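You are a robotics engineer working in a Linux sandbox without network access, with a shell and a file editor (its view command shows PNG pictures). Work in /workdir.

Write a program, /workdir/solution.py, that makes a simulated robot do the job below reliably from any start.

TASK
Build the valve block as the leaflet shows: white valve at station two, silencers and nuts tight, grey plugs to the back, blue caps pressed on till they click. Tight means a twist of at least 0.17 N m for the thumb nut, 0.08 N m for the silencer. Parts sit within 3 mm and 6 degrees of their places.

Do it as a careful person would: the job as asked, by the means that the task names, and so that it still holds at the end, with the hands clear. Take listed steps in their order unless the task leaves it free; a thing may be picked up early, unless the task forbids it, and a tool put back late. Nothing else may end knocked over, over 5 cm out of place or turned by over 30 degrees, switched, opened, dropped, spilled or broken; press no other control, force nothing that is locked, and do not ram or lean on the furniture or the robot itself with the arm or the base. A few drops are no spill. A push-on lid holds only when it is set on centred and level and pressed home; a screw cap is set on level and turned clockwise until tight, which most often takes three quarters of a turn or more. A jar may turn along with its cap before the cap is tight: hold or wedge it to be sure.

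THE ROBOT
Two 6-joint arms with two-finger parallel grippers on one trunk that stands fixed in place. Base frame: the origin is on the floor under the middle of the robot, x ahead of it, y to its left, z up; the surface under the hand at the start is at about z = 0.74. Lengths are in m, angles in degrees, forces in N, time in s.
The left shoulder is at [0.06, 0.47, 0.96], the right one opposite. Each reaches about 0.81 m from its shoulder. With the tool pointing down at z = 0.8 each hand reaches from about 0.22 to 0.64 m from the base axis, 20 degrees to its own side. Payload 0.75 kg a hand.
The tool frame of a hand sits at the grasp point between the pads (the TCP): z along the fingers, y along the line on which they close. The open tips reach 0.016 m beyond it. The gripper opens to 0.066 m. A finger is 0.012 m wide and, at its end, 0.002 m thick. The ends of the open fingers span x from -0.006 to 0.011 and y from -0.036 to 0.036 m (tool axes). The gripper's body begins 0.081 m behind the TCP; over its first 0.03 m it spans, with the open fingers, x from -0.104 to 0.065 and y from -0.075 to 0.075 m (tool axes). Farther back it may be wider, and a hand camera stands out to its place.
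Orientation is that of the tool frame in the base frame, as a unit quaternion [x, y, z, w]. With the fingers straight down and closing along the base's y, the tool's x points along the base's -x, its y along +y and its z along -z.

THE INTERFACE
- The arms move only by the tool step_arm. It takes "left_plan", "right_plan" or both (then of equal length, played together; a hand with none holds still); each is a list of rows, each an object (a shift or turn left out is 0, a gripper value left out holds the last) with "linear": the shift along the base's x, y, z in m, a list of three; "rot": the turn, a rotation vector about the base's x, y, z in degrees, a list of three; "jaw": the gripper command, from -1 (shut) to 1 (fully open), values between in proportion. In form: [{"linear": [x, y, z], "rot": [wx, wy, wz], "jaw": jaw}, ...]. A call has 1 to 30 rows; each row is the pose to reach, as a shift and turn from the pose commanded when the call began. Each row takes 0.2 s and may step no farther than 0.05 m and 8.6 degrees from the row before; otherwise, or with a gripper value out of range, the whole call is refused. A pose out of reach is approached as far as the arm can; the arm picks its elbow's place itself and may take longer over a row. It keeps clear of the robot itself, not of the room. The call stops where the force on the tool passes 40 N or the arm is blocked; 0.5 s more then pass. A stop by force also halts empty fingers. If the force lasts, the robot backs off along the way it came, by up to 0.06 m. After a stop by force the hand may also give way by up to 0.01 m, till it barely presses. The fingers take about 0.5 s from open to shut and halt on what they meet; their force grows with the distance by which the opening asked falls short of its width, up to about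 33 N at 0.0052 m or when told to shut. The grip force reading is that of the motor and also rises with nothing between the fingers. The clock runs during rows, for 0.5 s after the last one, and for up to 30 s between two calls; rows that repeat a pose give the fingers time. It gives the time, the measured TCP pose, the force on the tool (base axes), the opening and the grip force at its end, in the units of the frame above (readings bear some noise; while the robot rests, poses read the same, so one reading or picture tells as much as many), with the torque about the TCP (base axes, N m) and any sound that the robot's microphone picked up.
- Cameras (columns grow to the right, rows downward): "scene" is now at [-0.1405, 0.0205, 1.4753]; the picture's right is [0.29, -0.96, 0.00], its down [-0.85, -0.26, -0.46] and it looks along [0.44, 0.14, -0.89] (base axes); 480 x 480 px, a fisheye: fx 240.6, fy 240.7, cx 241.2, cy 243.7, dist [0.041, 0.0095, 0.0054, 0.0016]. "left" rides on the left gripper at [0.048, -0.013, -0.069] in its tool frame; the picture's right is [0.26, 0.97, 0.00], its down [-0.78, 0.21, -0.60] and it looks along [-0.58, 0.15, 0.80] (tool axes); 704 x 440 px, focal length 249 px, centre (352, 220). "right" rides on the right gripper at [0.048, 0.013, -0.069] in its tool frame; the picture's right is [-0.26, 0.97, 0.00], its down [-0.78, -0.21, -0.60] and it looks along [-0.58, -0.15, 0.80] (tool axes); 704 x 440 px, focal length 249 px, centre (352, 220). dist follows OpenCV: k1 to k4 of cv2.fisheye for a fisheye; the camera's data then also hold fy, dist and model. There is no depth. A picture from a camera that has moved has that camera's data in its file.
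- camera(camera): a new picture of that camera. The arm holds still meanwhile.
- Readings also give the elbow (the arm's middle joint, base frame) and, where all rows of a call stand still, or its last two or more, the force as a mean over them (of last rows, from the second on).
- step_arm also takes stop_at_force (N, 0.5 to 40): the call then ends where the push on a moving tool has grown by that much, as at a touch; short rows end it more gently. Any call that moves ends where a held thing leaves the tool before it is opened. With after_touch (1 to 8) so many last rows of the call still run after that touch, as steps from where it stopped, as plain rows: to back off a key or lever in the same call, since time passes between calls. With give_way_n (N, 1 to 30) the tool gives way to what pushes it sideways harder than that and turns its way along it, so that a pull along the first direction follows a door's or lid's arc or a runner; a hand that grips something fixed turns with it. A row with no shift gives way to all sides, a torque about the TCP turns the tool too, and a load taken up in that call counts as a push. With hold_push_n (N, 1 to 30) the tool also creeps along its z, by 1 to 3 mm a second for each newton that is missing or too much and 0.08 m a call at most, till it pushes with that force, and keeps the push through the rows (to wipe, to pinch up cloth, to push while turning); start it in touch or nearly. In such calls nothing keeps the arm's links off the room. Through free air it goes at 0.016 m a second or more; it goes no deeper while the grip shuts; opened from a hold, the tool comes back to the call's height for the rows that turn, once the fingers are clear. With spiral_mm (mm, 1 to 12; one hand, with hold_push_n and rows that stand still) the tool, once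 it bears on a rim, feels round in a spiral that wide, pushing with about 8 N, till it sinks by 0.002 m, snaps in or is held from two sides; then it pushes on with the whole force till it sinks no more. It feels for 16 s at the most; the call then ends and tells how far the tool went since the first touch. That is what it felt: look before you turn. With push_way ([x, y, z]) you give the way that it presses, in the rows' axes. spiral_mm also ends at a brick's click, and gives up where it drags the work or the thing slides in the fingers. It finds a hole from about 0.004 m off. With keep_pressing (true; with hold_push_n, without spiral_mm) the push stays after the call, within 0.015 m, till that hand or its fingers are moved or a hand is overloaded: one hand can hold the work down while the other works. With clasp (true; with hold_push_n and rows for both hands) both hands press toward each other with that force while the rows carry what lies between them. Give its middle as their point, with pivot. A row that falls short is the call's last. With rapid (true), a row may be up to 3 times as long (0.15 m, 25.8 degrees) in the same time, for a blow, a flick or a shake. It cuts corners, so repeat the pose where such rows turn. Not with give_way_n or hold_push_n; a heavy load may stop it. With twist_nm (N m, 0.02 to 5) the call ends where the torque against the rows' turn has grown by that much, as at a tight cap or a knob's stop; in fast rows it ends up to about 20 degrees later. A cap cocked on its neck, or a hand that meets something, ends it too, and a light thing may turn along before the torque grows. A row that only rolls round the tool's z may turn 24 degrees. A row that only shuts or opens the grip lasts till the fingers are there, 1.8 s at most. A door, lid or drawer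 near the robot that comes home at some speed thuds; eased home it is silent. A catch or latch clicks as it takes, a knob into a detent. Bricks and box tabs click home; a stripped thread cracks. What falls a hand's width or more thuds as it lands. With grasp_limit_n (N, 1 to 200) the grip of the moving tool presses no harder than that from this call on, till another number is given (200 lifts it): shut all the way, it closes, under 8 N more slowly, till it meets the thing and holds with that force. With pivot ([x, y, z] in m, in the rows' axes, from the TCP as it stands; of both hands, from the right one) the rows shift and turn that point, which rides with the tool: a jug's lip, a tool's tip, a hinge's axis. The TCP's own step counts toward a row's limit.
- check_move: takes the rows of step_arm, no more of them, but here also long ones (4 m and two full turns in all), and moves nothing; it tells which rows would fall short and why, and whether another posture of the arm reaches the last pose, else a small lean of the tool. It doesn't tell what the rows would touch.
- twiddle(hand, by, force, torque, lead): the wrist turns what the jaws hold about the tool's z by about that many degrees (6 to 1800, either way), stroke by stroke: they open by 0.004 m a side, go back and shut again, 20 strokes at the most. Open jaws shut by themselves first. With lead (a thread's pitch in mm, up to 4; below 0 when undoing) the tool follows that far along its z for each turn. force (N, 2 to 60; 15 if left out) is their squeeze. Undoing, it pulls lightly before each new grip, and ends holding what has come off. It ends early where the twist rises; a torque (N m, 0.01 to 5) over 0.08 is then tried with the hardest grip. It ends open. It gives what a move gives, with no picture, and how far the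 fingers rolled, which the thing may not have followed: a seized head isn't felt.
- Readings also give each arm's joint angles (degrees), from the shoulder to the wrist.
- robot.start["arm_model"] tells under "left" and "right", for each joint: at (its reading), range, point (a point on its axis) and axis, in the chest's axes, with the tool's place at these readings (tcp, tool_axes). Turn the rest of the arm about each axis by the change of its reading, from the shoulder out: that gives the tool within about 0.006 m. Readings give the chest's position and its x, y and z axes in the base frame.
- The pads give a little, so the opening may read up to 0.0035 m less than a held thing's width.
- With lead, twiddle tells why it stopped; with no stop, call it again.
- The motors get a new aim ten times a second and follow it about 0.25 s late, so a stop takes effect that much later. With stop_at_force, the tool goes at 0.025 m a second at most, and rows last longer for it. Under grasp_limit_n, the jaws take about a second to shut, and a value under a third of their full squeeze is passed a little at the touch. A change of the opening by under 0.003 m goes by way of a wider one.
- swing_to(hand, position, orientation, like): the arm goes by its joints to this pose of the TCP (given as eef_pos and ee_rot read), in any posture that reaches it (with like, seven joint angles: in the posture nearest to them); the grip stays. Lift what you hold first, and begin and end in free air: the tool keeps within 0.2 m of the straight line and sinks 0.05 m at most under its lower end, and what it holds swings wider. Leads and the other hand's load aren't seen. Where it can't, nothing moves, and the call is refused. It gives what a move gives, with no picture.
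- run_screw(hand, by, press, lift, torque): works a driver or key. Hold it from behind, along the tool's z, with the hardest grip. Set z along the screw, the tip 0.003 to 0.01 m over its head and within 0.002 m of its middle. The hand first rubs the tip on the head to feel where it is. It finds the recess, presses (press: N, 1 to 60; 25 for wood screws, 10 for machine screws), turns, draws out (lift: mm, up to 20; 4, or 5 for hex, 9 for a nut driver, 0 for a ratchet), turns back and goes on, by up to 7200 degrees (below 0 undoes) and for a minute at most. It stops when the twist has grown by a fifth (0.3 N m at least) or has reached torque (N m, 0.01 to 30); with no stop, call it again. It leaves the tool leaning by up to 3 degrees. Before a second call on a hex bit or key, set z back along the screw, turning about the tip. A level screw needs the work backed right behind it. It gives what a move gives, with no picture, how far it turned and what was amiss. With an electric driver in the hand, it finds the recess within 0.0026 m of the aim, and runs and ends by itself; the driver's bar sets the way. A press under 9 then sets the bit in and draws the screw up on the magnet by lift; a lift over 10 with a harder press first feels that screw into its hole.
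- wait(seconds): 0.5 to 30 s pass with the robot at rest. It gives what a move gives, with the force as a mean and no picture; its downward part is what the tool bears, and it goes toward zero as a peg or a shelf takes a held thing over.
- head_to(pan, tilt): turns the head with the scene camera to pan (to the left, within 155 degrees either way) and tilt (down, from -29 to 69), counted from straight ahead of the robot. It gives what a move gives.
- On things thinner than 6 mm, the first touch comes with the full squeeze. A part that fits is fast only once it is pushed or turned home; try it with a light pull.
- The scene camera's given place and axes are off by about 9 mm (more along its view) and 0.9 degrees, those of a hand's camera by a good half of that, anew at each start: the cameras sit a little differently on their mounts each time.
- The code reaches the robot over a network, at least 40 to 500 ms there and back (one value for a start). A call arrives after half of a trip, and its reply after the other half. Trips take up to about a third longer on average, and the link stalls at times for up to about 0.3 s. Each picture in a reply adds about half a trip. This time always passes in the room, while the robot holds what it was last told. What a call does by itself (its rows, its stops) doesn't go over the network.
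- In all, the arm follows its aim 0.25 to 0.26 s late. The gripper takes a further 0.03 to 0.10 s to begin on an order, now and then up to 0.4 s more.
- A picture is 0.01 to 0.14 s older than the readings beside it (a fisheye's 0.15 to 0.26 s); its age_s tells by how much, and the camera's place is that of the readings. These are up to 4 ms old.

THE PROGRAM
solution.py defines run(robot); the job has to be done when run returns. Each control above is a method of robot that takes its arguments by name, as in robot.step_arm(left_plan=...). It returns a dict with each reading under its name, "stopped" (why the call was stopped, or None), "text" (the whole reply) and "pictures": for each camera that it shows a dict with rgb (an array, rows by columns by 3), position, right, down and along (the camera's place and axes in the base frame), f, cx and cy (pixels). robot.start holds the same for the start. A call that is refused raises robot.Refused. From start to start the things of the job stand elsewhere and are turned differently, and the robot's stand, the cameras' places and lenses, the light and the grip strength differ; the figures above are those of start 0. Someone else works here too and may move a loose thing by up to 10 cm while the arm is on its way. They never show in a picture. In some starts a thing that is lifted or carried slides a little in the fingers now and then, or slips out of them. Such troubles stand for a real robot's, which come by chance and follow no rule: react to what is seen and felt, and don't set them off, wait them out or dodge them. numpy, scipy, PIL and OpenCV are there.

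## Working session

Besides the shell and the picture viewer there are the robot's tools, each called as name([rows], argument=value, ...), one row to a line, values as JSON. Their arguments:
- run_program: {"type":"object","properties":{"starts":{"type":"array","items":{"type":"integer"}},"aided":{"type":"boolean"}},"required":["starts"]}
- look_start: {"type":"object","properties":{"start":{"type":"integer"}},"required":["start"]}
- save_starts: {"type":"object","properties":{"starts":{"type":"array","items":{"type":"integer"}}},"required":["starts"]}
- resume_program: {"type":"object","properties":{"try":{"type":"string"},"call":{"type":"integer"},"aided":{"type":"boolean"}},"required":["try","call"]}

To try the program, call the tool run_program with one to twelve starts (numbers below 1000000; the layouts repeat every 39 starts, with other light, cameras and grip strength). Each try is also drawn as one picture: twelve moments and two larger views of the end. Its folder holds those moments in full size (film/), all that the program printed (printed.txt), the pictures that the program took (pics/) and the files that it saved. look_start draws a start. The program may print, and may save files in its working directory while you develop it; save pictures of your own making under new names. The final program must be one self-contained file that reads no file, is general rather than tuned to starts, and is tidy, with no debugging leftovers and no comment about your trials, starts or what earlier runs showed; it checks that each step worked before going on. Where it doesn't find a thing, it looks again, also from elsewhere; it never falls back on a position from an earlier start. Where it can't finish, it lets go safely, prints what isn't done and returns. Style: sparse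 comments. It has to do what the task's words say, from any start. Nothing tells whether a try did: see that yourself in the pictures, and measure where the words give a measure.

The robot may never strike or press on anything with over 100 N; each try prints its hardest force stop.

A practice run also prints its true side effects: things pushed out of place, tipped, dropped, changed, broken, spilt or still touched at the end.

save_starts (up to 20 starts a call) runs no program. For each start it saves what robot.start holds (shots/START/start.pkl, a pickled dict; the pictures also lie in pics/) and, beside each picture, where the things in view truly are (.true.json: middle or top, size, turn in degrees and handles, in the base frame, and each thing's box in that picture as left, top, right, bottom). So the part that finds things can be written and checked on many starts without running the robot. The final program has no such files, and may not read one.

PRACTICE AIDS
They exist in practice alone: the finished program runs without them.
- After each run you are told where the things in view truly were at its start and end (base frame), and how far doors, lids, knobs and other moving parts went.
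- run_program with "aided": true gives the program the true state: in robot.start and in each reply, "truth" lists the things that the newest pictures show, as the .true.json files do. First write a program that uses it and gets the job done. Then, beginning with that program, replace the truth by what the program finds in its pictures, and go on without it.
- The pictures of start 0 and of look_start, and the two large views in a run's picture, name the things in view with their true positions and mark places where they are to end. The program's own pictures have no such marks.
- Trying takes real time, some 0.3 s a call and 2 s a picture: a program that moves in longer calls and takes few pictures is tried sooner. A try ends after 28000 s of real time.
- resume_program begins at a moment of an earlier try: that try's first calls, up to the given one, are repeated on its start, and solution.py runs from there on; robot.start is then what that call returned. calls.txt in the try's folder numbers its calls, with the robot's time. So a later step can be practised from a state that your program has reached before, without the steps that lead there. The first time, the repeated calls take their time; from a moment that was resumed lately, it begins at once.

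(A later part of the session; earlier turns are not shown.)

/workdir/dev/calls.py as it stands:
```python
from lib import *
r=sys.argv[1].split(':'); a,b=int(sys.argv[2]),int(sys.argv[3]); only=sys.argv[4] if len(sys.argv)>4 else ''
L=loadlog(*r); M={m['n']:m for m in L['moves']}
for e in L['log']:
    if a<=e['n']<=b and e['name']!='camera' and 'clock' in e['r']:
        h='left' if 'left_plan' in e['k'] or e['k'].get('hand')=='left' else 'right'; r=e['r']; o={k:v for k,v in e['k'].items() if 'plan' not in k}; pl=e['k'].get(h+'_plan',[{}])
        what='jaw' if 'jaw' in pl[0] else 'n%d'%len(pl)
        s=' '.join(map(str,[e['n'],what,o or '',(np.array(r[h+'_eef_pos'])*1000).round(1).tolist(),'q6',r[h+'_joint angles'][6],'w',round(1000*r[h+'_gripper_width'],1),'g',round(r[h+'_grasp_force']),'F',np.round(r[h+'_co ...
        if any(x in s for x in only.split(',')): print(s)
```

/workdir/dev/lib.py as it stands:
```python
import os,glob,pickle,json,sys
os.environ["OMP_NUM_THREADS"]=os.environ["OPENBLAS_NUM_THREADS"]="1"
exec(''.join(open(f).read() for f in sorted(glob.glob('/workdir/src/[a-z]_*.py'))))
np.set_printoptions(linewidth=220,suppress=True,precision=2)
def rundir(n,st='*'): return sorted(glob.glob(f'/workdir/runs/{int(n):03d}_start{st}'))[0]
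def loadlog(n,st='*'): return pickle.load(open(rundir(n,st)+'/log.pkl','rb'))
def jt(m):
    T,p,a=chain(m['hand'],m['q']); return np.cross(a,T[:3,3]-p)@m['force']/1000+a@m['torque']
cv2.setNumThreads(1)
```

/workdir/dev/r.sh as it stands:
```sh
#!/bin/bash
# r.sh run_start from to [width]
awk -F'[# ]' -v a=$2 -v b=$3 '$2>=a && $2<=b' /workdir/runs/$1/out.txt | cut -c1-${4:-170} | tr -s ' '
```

```bash
cd /workdir/dev; python calls.py 042:22 46 70;  python calls.py 042:22 440 452; grep -c . ../runs/042_start22/out.txt; ./r.sh 042_start22 50 450 | head -5; ./r.sh 042_start56 41 62;  python show.py 042:22 2 1 46 450
```

```text
47 jaw  [334.4 -444.5 805.8] q6 28.1 w 40.1 g 0 F [0 1 0] Tz 0.0 
48 n7  [363.0 -427.8 771.8] q6 14.6 w 40.1 g 0 F [0 0 2] Tz -0.06 
49 n2  [362.7 -427.7 771.7] q6 14.6 w 40.1 g 0 F [0 -1 3] Tz 0.0 
50 n2  [362.2 -427.2 770.9] q6 14.9 w 40.1 g 0 F [-2 -1 3] Tz 0.12 
51 n2  [362.1 -427.2 770.8] q6 14.9 w 40.1 g 0 F [-2 0 4] Tz 0.13 
52 n2  [362.1 -427.1 770.7] q6 14.9 w 40.1 g 0 F [-1 0 4] Tz 0.14 
53 n2  [362.0 -427.1 770.6] q6 14.9 w 40.1 g 0 F [-2 -1 4] Tz 0.12 
54 n2  [362.0 -427.1 770.6] q6 14.9 w 40.1 g 0 F [-1 -1 3] Tz 0.15 
55 n2  [361.9 -427.0 770.5] q6 15.5 w 40.1 g 0 F [-1 2 4] Tz -0.08 
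56 n2  [361.2 -426.7 769.4] q6 15.3 w 40.1 g 0 F [-1 2 4] Tz -0.07 
57 n2  [361.2 -426.7 769.4] q6 15.3 w 40.1 g 0 F [0 2 3] Tz -0.13 
58 n2  [361.2 -426.8 769.4] q6 15.3 w 40.1 g 0 F [0 2 3] Tz -0.12 
59 n2  [361.2 -426.8 769.3] q6 15.3 w 40.1 g 0 F [0 1 4] Tz -0.12 
60 n2  [361.1 -426.8 769.3] q6 15.3 w 40.1 g 0 F [0 2 5] Tz -0.09 
61 n7  [368.3 -427.9 772.1] q6 14.9 w 40.1 g 0 F [2 -1 3] Tz -0.06 
62 n2  [364.8 -427.1 767.6] q6 14.8 w 40.1 g 0 F [1 1 3] Tz -0.09 
63 n2  [363.5 -427.4 765.8] q6 14.1 w 40.1 g 0 F [4 0 4] Tz 0.04 
64 n2  [363.2 -427.4 765.7] q6 14.1 w 40.1 g 0 F [1 1 4] Tz -0.02 
65 n2  [362.2 -428.0 764.6] q6 14.7 w 40.1 g 0 F [0 -1 1] Tz 0.03 
66 n2  [361.9 -427.9 764.4] q6 14.7 w 40.1 g 0 F [0 -2 2] Tz 0.1 
67 n2  [362.7 -428.2 764.8] q6 14.0 w 40.1 g 0 F [4 -1 3] Tz 0.05 
68 n2  [362.5 -428.3 764.7] q6 13.9 w 40.1 g 0 F [3 -1 3] Tz 0.03 
69 n2  [362.1 -428.2 764.6] q6 13.9 w 40.1 g 0 F [3 -1 3] Tz 0.03 
70 n2  [361.8 -428.1 764.4] q6 13.9 w 40.1 g 0 F [2 -1 2] Tz 0.05 
440 n2  [366.8 -433.4 765.5] q6 11.2 w 40.1 g 0 F [4 -1 5] Tz 0.06 
441 n2  [366.5 -433.0 765.3] q6 11.2 w 40.1 g 0 F [4 -1 3] Tz 0.03 
442 n2  [366.1 -433.0 765.2] q6 11.2 w 40.1 g 0 F [2 0 5] Tz 0.02 
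443 n2  [365.9 -433.3 764.8] q6 11.2 w 40.1 g 0 F [0 -1 5] Tz 0.04 
444 n2  [365.7 -433.2 764.7] q6 11.2 w 40.1 g 0 F [0 -2 5] Tz 0.02 
445 n2  [365.6 -433.1 764.6] q6 11.2 w 40.1 g 0 F [1 -1 3] Tz 0.02 
446 n2  [365.1 -432.7 764.5] q6 11.2 w 40.1 g 0 F [2 -1 4] Tz 0.07 
447 n2  [365.0 -432.7 764.4] q6 11.1 w 40.1 g 0 F [2 -1 3] Tz 0.03 
448 n2  [364.7 -432.7 764.3] q6 11.1 w 40.1 g 0 F [2 -1 4] Tz 0.02 
449 n2  [364.6 -432.7 764.4] q6 11.1 w 40.1 g 0 F [1 -1 2] Tz 0.05 
451 jaw  [363.7 -432.0 764.1] q6 11.8 w 14.3 g 25 F [0 0 5] Tz 0.04 
452 n5  [364.1 -431.7 804.5] q6 28.9 w 14.3 g 25 F [6 -2 -8] Tz 0.02 
81
#112 home 65 [ 30.8 16.5 -48.2 -0.8 -0.7 0.1] [ 4.1 -0.9 -9.4 0.1 -0.9 0. ]
#178 home 65 [ 3.6 -1.3 -9.4 0.1 -0.9 0.1] [ 5.8 -0.4 -9. -0.2 -1.7 0.1]
#244 home 65 [ 5.7 -0.6 -8.5 -0.3 -1.6 0.1] [ 5.1 -1.4 -9.2 -0. -1.4 0.3]
#248 picked False 0.54 w 27.9 
#248 MOVE silencer right w 16 [ 396. -411. 750. -53. 92.] lean 39 -> [ 330. -10. 740. -150. 0.] lean 52 [ 42. 49. 88. 68. 57. -123.]
#41 SITE [ 566.6 -146.8 740. 91.2 0. ] -> [ 416.6 -191.8 740. 90. 0. ] ['rest', 'bar', 'silencer', 'cap', 'cap', 'cap', 'nut']
#41 CK 101 cpu 67 mb 256
#41 MOVE bar right w 16 [ 492. -443. 755. 68. 0.] lean 0 -> [290. -40. 740. 60. 0.] lean 0 [64. 45. 81. -5. 52. 6.]
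#44 locate True 0.91 [ 0.4 -1.2 0.2 -0. 0.3 -0.2]
#50 picked True 0.83 w 15.2 [-0.6 -0. 0.8 0.1 -0.3 0. ]
#62 MOVE silencer right w 16 [ 368. -226. 740. -0. 0.] lean 0 -> [ 300. -120. 740. 30. 0.] lean 0 [ 58. 32. 101. -5. 45. 0.]
```

View /tmp/a.png

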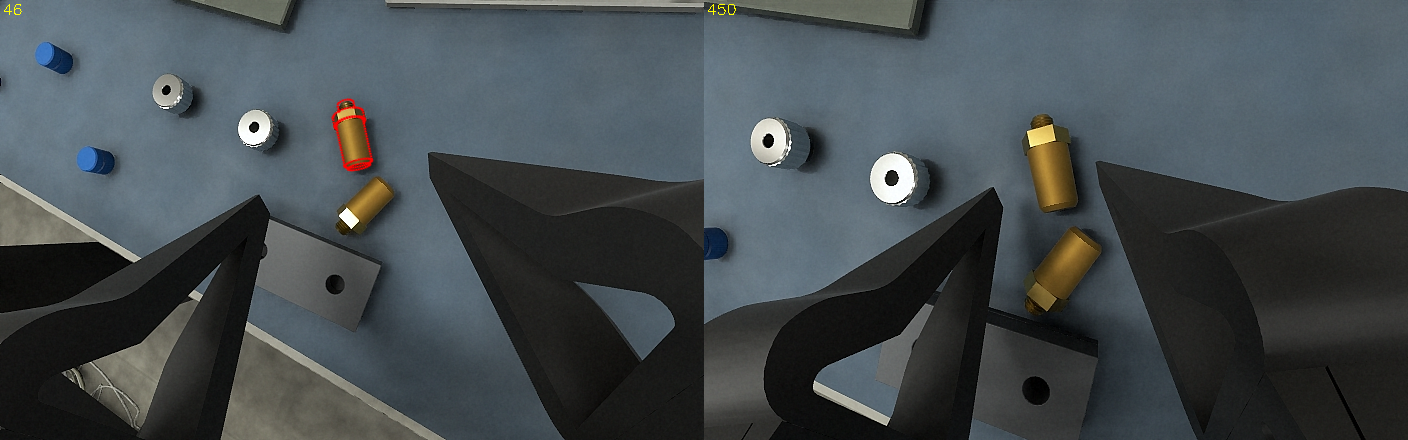

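```bash
cd /workdir; ls; ls dev; wc -l src/*.py; cat dev/mk.sh; cat dev/ex1.py
```

```text
dev
pics
runs
shots
solution.py
src
src_bak6
start0
arm0.py
c_kin_old.py
cal1.pkl
cal1.py
cal2.py
cal3.py
cal4.py
cal5.py
calls.py
cals.pkl
chk.py
col.py
data.py
det.py
det2.py
dims.py
ed.py
ex1.py
ex2.py
ex3.py
ex_common.py
fing.py
fit0.py
fr.py
fr2.py
g.sh
harness.py
jac.py
kin0.py
lay.py
leaflets.pkl
lib.py
ls.py
man.py
mk.sh
mont.py
mv.py
o.sh
off.py
ov.py
parts0.py
plansim.py
r.sh
reach.py
rec.py
sc.py
show.py
slips.py
st.py
t1.py
top.py
zoom.py
  106 src/a_geom.py
  140 src/b_shape.py
   44 src/c_kin.py
  156 src/d_parts.py
  209 src/e_vision.py
  134 src/f_find.py
  266 src/g_arm.py
  115 src/h_plan.py
  266 src/i_bench.py
  435 src/j_job.py
   10 src/k_run.py
 1881 total
#!/bin/bash
# mk.sh experiment.py [run call]
cd /workdir; cat src/[a-z]_*.py dev/harness.py dev/$1 > solution.py
if [ -n "$2" ]; then echo "RESUME=('$2',$3)" >> solution.py; else echo "RESUME=None" >> solution.py; fi
python -c "import ast;ast.parse(open('solution.py').read())"
def main(job):
    if not RESUME: job.survey(); job.site = job.best_site()
    try:
        while job.steps_left(): job.fill_seat()
        checkpoint('end')
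        log('DOUBTFUL', [t.kind for t in job.doubtful()])
    except Trouble: pass
    job.finish()
```

```bash
cd /workdir; cat src/a_geom.py src/b_shape.py src/c_kin.py src/d_parts.py
```

```text
"""Builds the valve block with two arms. Lengths are in mm, angles in degrees."""
import collections
import contextlib
import functools
import itertools
import operator

import cv2
import numpy as np
from scipy.optimize import lsq_linear
from scipy.spatial import ConvexHull
from scipy.spatial.transform import Rotation

HANDS = ("left", "right")
TABLE = 740.0
UP = np.array([0.0, 0.0, 1.0])
norm = np.linalg.norm


class Trouble(Exception):
    """A step didn't work."""


# ---------------------------------------------------------------- poses

def pose(shift=(0, 0, 0), turn=(0, 0, 0)):
    T = np.eye(4)
    T[:3, :3] = cv2.Rodrigues(np.radians(np.asarray(turn, float)))[0]
    T[:3, 3] = shift
    return T


def tr(x=0.0, y=0.0, z=0.0):
    return pose((x, y, z))


def rx(a):
    return pose(turn=(a, 0, 0))


def ry(a):
    return pose(turn=(0, a, 0))


def rz(a):
    return pose(turn=(0, 0, a))


def inv(T):
    out = np.eye(4)
    out[:3, :3] = T[:3, :3].T
    out[:3, 3] = -T[:3, 3] @ T[:3, :3]
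    return out


def apply(T, points):
    """The points moved by one pose, or by each of many."""
    return np.asarray(points, float) @ T[..., :3, :3].swapaxes(-1, -2) + (T[:3, 3] if T.ndim == 2 else T[:, None, :3, 3])


def yawed(point, yaw):
    return pose(point, (0, 0, yaw)) @ pose(-np.asarray(point))


def turn_of(T):
    return Rotation.from_matrix(T[:3, :3]).as_rotvec(degrees=True)


def twist_of(T):
    return np.r_[T[:3, 3], turn_of(T)]


def yaw_of(T):
    return np.degrees(np.arctan2(T[1, 0], T[0, 0]))


def tilt_of(T):
    return np.degrees(np.arccos(np.clip(T[2, 2], -1, 1)))


def wrap(a, period=360.0):
    return (a + period / 2) % period - period / 2


def unit(v):
    v = np.asarray(v, float)
    return v / np.maximum(norm(v, axis=-1, keepdims=True), 1e-9)


def lattice(*axes):
    return np.array(list(itertools.product(*axes)), float)


def spread(*sigmas):
    return np.diag(np.square(np.array(sigmas, float)))


def about(frame, cov):
    """The covariance of a shift and turn in the given frame, as seen from the frame outside it."""
    R = frame[:3, :3]
    A = np.block([[R, np.radians(np.cross(frame[:3, 3], R.T).T)], [0 * R, R]])
    return A @ cov @ A.T


DOWN = ry(180)


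# ---------------------------------------------------------------- shapes

# Ranges of blueness, greenness and brightness, on a log scale and counted from the mat's.
COLOURS = {"mat": (-0.06, 0.06, -0.04, 0.04, -0.6, 0.3), "teal": (0.08, 1, 0.16, 1, -1.3, 0.6),
           "blue": (0.45, 2, -0.2, 0.18, -1.4, 0.6), "red": (-2, -0.65, -1, -0.13, -1.2, 0.5),
           "brass": (-2, -0.55, 0.08, 0.5, -1.3, 0.7), "black": (-0.35, 0.1, -0.06, 0.05, -3, -0.45),
           "white": (-0.5, -0.2, -0.05, 0.05, 0.05, 1.2), "grey": (-0.5, -0.12, -0.05, 0.07, -0.7, 1),
           "slate": (-0.28, -0.1, -0.05, 0.02, -1.2, 0.15)}


def thinned(rows, most):
    return rows[np.arange(len(rows)) * 0.618034 % 1 * len(rows) < most]


class Shape:
    """Convex solids, with points on their edges and coloured points on their faces."""

    def __init__(self, spacing=2.0):
        self.spacing = spacing
        self.hulls, self.corners, self.barrels = [], [], []
        self.edges = np.zeros((0, 14))  # point, tangent, two face normals, polarity, weight
        self.skin = np.zeros((0, 8))  # point, normal, area, colour

    def solid(self, corners):
        corners = np.asarray(corners, float)
        self.corners.append(corners)
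        self.hulls.append(np.unique(ConvexHull(corners).equations.round(5), axis=0))
        self.points = np.vstack(self.corners)
        self.middle = (self.points.min(0) + self.points.max(0)) / 2
        self.radius = norm(self.points - self.middle, axis=1).max()
        return self

    def edge(self, points, tangent, one, other, polarity=0, weight=1.0):
        columns = [np.broadcast_to(c, points.shape) for c in (points, unit(tangent), one, other)]
        columns.append(np.tile([polarity, weight], (len(points), 1)))
        if weight:
            self.edges = np.vstack([self.edges, np.hstack(columns)])
        return self

    def paint(self, points, normal, area, colour):
        if colour:
            same = np.tile([area / len(points), list(COLOURS).index(colour)], (len(points), 1))
            self.skin = np.vstack([self.skin, np.c_[points, np.broadcast_to(normal, points.shape), same]])

    def steps(self, length, least=2):
        n = max(least, round(length / self.spacing))
        return (np.arange(n)[:, None] + 0.5) / n

    def line(self, a, b, one, other, polarity=0, weight=1.0):
        a, b = np.asarray(a, float), np.asarray(b, float)
        return self.edge(a + self.steps(norm(b - a)) * (b - a), b - a, one, other, polarity, weight)

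    def patch(self, corner, u, v, colour):
        grid = [corner + s * u + t * v for s in self.steps(norm(u) / 2.5, 1) for t in self.steps(norm(v) / 2.5, 1)]
        self.paint(np.array(grid), unit(np.cross(u, v)), norm(np.cross(u, v)), colour)

    def box(self, xs, ys, zs, colour, top=1.0, sides=1.0, foot=0.5):
        ring = np.array([[xs[i], ys[j], zs[0]] for i, j in ((0, 0), (1, 0), (1, 1), (0, 1))], float)
        rise = UP * (zs[1] - zs[0])
        out = unit(np.cross(np.roll(ring, -1, 0) - ring, UP))
        for i, (a, b) in enumerate(zip(ring, np.roll(ring, -1, 0))):
            self.line(a + rise, b + rise, UP, out[i], 0, top)
            self.line(a, b, -UP, out[i], 0, foot)
            self.line(a, a + rise, out[i - 1], out[i], 0, sides)
            self.patch(a, b - a, rise, colour)
        self.patch(ring[0] + rise, ring[1] - ring[0], ring[3] - ring[0], colour)
        self.patch(ring[0], ring[3] - ring[0], ring[1] - ring[0], colour)
        return self.solid(np.vstack([ring, ring + rise]))

    def spokes(self, radius):
        a = 2 * np.pi * self.steps(2 * np.pi * radius, 12)
        return np.hstack([np.cos(a), np.sin(a), 0 * a])

    def hole(self, centre, radius, polarity=1, weight=1.0, face=UP):
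        out = self.spokes(radius)
        return self.edge(centre + radius * out, np.cross(face, out), face, face, polarity, weight)

    def barrel(self, xy, radius, zs, colour, top=1.0, sides=1.0, foot=0.5):
        out = self.spokes(radius)
        low, high = (np.r_[xy, z] + radius * out for z in zs)
        self.edge(high, np.cross(UP, out), UP, out, 0, top)
        self.edge(low, np.cross(UP, out), -UP, out, 0, foot)
        if sides:
            self.barrels.append((np.array(xy, float), radius, zs[0] + self.steps(zs[1] - zs[0]) * (zs[1] - zs[0]), sides))
        levels = self.steps((zs[1] - zs[0]) / 2.5, 1)
        for t in levels:
            self.paint((low + t * (high - low))[::2], out[::2], 6.3 * radius * (zs[1] - zs[0]) / len(levels), colour)
        for rim, face in ((high, UP), (low, -UP)):
            self.paint((rim - 0.35 * radius * out)[::2], face, 3.1 * radius ** 2, colour)
        a = np.radians(np.arange(0, 360, 30))
        return self.solid([[xy[0] + radius * np.cos(t), xy[1] + radius * np.sin(t), z] for t in a for z in zs])

    def join(self, other, T):
        """Takes in another shape, which stands upright at T."""
        def moved(rows, vectors):
            out = rows.copy()
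            out[:, :3 * vectors] = (rows[:, :3 * vectors].reshape(-1, 3) @ T[:3, :3].T).reshape(len(rows), -1)
            return out + np.r_[T[:3, 3], np.zeros(rows.shape[1] - 3)]

        self.edges, self.skin = np.vstack([self.edges, moved(other.edges, 4)]), np.vstack([self.skin, moved(other.skin, 2)])
        self.barrels += [(apply(T, (*xy, 0))[:2], radius, zs + T[2, 3], weight) for xy, radius, zs, weight in other.barrels]
        for corners in other.corners:
            self.solid(apply(T, corners))
        return self

    def holds(self, points):
        """Whether one of the points lies well inside."""
        return any((points @ planes[:, :3].T + planes[:, 3] < -2.5).all(1).any() for planes in self.hulls)

    def hides(self, eye, points, margin=-0.3):
        """Which points lie behind one of the solids as seen from the eye."""
        hidden = np.zeros(len(points), bool)
        for planes in self.hulls:
            start = (planes[:, :3] @ eye + planes[:, 3] - margin)[:, None]
            slope = planes[:, :3] @ (points - eye).T
            t = -start / np.where(np.abs(slope) < 1e-9, 1e-9, slope)
            hidden |= np.where(slope < 0, t, 0).max(0) < np.where(slope >= 0, t, 1).min(0)
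        return hidden

    def outline(self, eye, most=9999):
        """The edge points that the eye sees, with the silhouettes of the round solids."""
        sight = unit(eye - self.edges[:, :3])
        facing = np.maximum((sight * self.edges[:, 6:9]).sum(1), (sight * self.edges[:, 9:12]).sum(1))
        rows = [self.edges[facing > 0.05]]
        for xy, radius, heights, weight in self.barrels:
            d = eye[:2] - xy
            if norm(d) > 1.2 * radius:
                for a in np.arctan2(d[1], d[0]) + np.array([-1, 1]) * np.arccos(radius / norm(d)):
                    row = np.r_[xy + radius * np.array([np.cos(a), np.sin(a)]), 0, UP, UP, UP, 0, weight]
                    rows.append(row + heights * np.eye(14)[2])
        rows = thinned(np.vstack(rows), most)
        return rows[~self.hides(eye, rows[:, :3])]

    def face(self, eye, most):
        """The skin points that the eye sees, each with the area that it sees of it."""
        skin = thinned(self.skin, 4 * most)
        skin[:, 6] *= (unit(eye - skin[:, :3]) * skin[:, 3:6]).sum(1)
        skin = skin[skin[:, 6] > 0]
        return skin[~self.hides(eye, skin[:, :3])]


# ---------------------------------------------------------------- kinematics

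SHOULDER = {"left": np.array([60.0, 470.0, 960.0]), "right": np.array([60.0, -470.0, 960.0])}
UPPER_ARM, FOREARM, HAND, CRANK = 305.9, 300.0, 199.8, 11.27
JOINT_LOW = np.array([-170, -100, 28, -170, 8, -172])
JOINT_HIGH = np.array([170, 68, 170, 170, 123, 172])


def chain(hand, q):
    """The tool's pose, and a point and the direction of each joint's axis."""
    T, points, axes = pose(SHOULDER[hand]), [], []
    for angle, k, length in zip(q + np.array([0, CRANK, -CRANK, 0, 0, 0]), (2, 1, 1, 2, 1, 2),
                                (0, UPPER_ARM, FOREARM, 0, HAND, 0)):
        points.append(T[:3, 3])
        axes.append(T[:3, k])
        T = T @ (rz(angle) if k == 2 else ry(angle)) @ tr(z=length)
    return T, np.array(points), np.array(axes)


def forward(hand, q):
    return chain(hand, q)[0]


def backward(hand, T):
    """Joint angles for one pose or many; the elbow comes out straight where it is too far."""
    w = T[..., :3, 3] - HAND * T[..., :3, 2] - SHOULDER[hand]
    d = np.clip(norm(w, axis=-1), 50, UPPER_ARM + FOREARM - 1e-6)
    waist = np.arctan2(w[..., 1], w[..., 0])
    bend = np.arccos((d * d - UPPER_ARM ** 2 - FOREARM ** 2) / (2 * UPPER_ARM * FOREARM))
    lift = np.arccos(unit(w)[..., 2]) - np.arccos((d * d + UPPER_ARM ** 2 - FOREARM ** 2) / (2 * d * UPPER_ARM))
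    x, y, z = np.moveaxis(T[..., :3, :3], (-2, -1), (0, 1))
    x, y = np.cos(waist) * x + np.sin(waist) * y, np.cos(waist) * y - np.sin(waist) * x
    x, z = np.cos(lift + bend) * x - np.sin(lift + bend) * z, np.sin(lift + bend) * x + np.cos(lift + bend) * z
    wrist = np.arctan2(y[2], x[2]), np.arccos(np.clip(z[2], -1, 1)), np.arctan2(z[1], -z[0])
    return np.degrees(np.stack([waist, lift, bend, *wrist], -1)) - [0, CRANK, -CRANK, 0, 0, 0]


def strain(q):
    """What a posture costs: more with the elbow nearly straight or a joint near its end."""
    room = np.minimum(q - JOINT_LOW, JOINT_HIGH - q)
    cost = (np.maximum(0, 1 - room / (10, 3, 32, 80, 20, 22)) ** 2).sum(-1) * 14 + abs(q[..., 5]) / 200
    return np.where(room.min(-1) > 0, cost, np.inf)


# ---------------------------------------------------------------- the parts

STATIONS = (-60, -20, 20, 60)
PORTS = ((-134, 8), (134, 8))
STUDS = ((-98, -16), (98, -16))
DECK, STEM_Y = 30, 12


def manifold_shape():
    s = Shape(4.0).box((-157.8, 157.8), (-49.8, 49.8), (0, 6), "grey", sides=0)
    s.box((-149.8, 149.8), (-29.8, 29.8), (6, DECK), "grey")
    s.solid(list(itertools.product((-73, 73), (-46, -30), (9, 19))))
    s.spacing = 1.5
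    for x in STATIONS:
        for y in (-10, 0, 10):
            s.hole((x, y, DECK), 2.5)
        for y in (-20, 20):
            s.barrel((x, y), 2.4, (DECK, 39.3), None, 0.3, 0.3, 0.3)
    for port, stud in zip(PORTS, STUDS):
        s.hole((*port, DECK), 4.9)
        s.barrel(stud, 6.8, (DECK, 69), None, 0.2, 0.2, 0.2).barrel(stud, 2.8, (69, 90.6), None)
    return s


def silencer_shape():
    s = Shape(1.5).barrel((0, 0), 4.7, (0, 7), "brass", top=0).barrel((0, 0), 9, (7, 12), "brass", 0.1, 0.1, 0.1)
    return s.barrel((0, 0), 8.05, (12, 36), "brass").hole((0, 0, 38), 6.5, 0)


def seal_shape():
    s = Shape(3.0).box((-76, 76), (-28, 28), (0, 4), "red", sides=0)
    s.spacing = 1.5
    for x, y in itertools.product(STATIONS, range(-20, 21, 10)):
        s.hole((x, y, 4), 2.55, 0)
    return s


def valve_shape(colour):
    s = Shape().box((-10.9, 10.9), (-27.8, 27.8), (0, 9.7), None, top=0.6)
    s.box((-10.85, 10.85), (-27.7, 27.7), (9.7, 31.1), colour, foot=0)
    s.box((-10.6, 10.6), (-27.6, -3), (31.8, 34.5), colour, sides=0, foot=0.2)
    s.spacing = 1.3
    return s.barrel((0, STEM_Y), 4.4, (32, 63.4), None, sides=0.5, foot=0.2).hole((0, STEM_Y, 65), 3.5, 0, 0.5)


def bar_shape():
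    s = Shape(3.0).box((-107.9, 107.9), (-7.9, 7.9), (0, 10), "grey")
    s.spacing = 1.0
    return s.hole((-98, 0, 10), 3.45, 0).hole((98, 0, 10), 3.45, 0)


def nut_shape():
    s = Shape(1.5).barrel((0, 0), 11.65, (4.5, 12.6), None, 0.3, 0.6, 0.3).hole((0, 0, 14), 10.7, 0)
    s.barrel((0, 0), 7, (0, 3.6), None, 0, 0.3, 2).hole((0, 0, 3.6), 10.7, 0, 0.5, -UP)
    for z, face in ((14, UP), (0, -UP)):
        s.paint(np.vstack([r * s.spokes(r) + z * UP for r in (5.5, 8.5)]), face, 330, "grey")
    s.paint(11.7 * s.spokes(6) + 8 * UP, s.spokes(6), 60, "grey")
    s.spacing = 0.7
    return s.hole((0, 0, 14), 3.15).hole((0, 0, 0), 3.5, face=-UP).solid(lattice((-7, 7), (-7, 7), (3, 14)))


def coil_shape():
    s = Shape().box((-11, 11), (-13, 13), (0, 27.8), "black").box((-8, 8), (13, 24.2), (9.2, 23.8), "grey")
    s.spacing = 1.2
    s.hole((0, 0, 27.8), 4.85).hole((0, 0, 0), 4.85, face=-UP)
    return s.barrel((0, 19.1), 2.2, (23.8, 25.5), None, 0.5, 0, 0)


def cap_shape():
    s = Shape(1.5).barrel((0, 0), 8.9, (0.5, 11.2), "blue", top=0.5).hole((0, 0, 12), 8.35, 0)
    s.paint(np.array([[0, 0, 12.0]]), UP, 100, "blue")
    return s.hole((0, 0, 0), 4.5, 0, 2, -UP)


def holder_shape():
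    s = Shape(3.0).box((-45, 45), (-20, 20), (0, 14), "slate")
    s.spacing = 1.5
    return s.hole((-22, 0, 14), 6.2).hole((22, 0, 14), 6.2)


def rest_shape():
    s = Shape(4.0).box((-95, 95), (-62, 62), (0, 3), "grey", sides=0, foot=0)
    for x in (-50, 50):
        s.box((x - 4, x + 4), (-60, 60), (3, 15), None, sides=0)
    return s


def leaflet_shape():
    s = Shape(8.0)
    for low in range(0, 264, 22):
        s.solid([(x, side * (97 - 0.36 * z), z) for x in (-210, 210) for side in (-1, 1) for z in (low, low + 22)])
    sheet, face = [(-210, -2, 264), (-210, -97, 0), (210, -97, 0), (210, -2, 264)], unit((0, -1, 0.36))
    for a, b in zip(sheet, sheet[1:]):
        s.line(a, b, face, face)
    return s


SHAPES = {"manifold": manifold_shape(), "silencer": silencer_shape(), "seal": seal_shape(),
          "valve": valve_shape("teal"), "white valve": valve_shape("white"), "bar": bar_shape(),
          "nut": nut_shape(), "coil": coil_shape(), "cap": cap_shape(),
          "holder": holder_shape(), "rest": rest_shape(), "leaflet": leaflet_shape()}


class Kind:
    """A kind of thing: its colour, the turn after which it looks the same, and how it can lie."""

    def __init__(self, name, colour, period, turns=(), levels=(0,)):
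        self.colour, self.period, self.levels = colour, period, levels
        shape = SHAPES[name]
        self.rests = [tr(*-apply(R, shape.middle)[:2], -apply(R, shape.points)[:, 2].min()) @ R for R in turns]
        self.rests.insert(0, tr(*-shape.middle[:2]))


SIDES = [ry(90), ry(-90), rx(90), rx(-90)]
KINDS = {row[0]: Kind(*row) for row in (
    ("seal", "red", 180, [], (0, 15)), ("rest", "grey", 180), ("bar", "grey", 180), ("valve", "teal", 360, SIDES),
    ("white valve", "white", 360, SIDES), ("silencer", "brass", 0, [rx(92), rx(180)]), ("holder", "slate", 180),
    ("cap", "blue", 0, [rx(90), rx(180)]), ("coil", "black", 360, SIDES + [rx(180)]), ("nut", "grey", 0, [rx(90), rx(180)]))}
# Where a part is pinched: a frame between the pads, which close along its y, the width there and a cost.
PINCHES = {"silencer": [(tr(z=27), 16, 0)], "bar": [(tr(z=5), 16, 0)], "nut": [(tr(z=7), 24, 0)],
           "seal": [(tr(x, 0, 0.5 - abs(a) / 2) @ rx(a), 56, 2 * abs(a) + abs(x) / 4) for x in (0, 28, -28) for a in (0, 3, -3, 10, -10)],
           "valve": [(tr(0, -4, 24) @ rz(90), 22, 0), (tr(z=22), 56, 2)], "cap": [(tr(z=6), 18, 0)],
           "coil": [(tr(z=16) @ rz(90), 22, 0), (tr(0, 5.5, 16), 37, 2)]}
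# How far over its seat a part meets its pin, stud or port, and how low it must sink to be on it.
ENTRIES = {"silencer": (7, 5.7), "seal": (10, 6), "valve": (6, 3.5), "bar": (22, 11), "nut": (12, 9),
           "coil": (35, 11), "cap": (7, 6)}
PINCHES["white valve"], ENTRIES["white valve"] = PINCHES["valve"], ENTRIES["valve"]
# Where a threaded part is gripped for its last turn, and the twist then read, with the wrist's friction.
TWISTS = {"silencer": (24, 0.17), "nut": (-5, 0.3)}

# The leaflet's steps: each part and its seat in the manifold's frame.
STEPS = ([("silencer", tr(*xy, 23)) for xy in PORTS]
         + [("seal", tr(z=DECK))]
         + [("white valve" if x == STATIONS[1] else "valve", tr(x, 0, 34)) for x in STATIONS]
         + [("bar", tr(0, -16, 69))]
         + [("nut", tr(*xy, 79)) for xy in STUDS]
         + [("coil", tr(x, STEM_Y, 64)) for x in STATIONS]
         + [("cap", tr(x, STEM_Y, 92)) for x in STATIONS])
COUNTS = collections.Counter([kind for kind, _ in STEPS] + ["rest", "holder"])


def headings(kind, rest, step):
    """Yaws at about that step, without those that look alike."""
    period = KINDS[kind].period if abs(rest[2, 2]) > 0.9 else 360
    return np.linspace(0, period, max(1, round(period / step)), endpoint=False)


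class Thing:
    def __init__(self, kind, T, score=0.0):
        self.kind, self.shape, self.T, self.score = kind, SHAPES[kind], T, score
        self.seat = None

    def middle(self):
        return apply(self.T, self.shape.middle)
```

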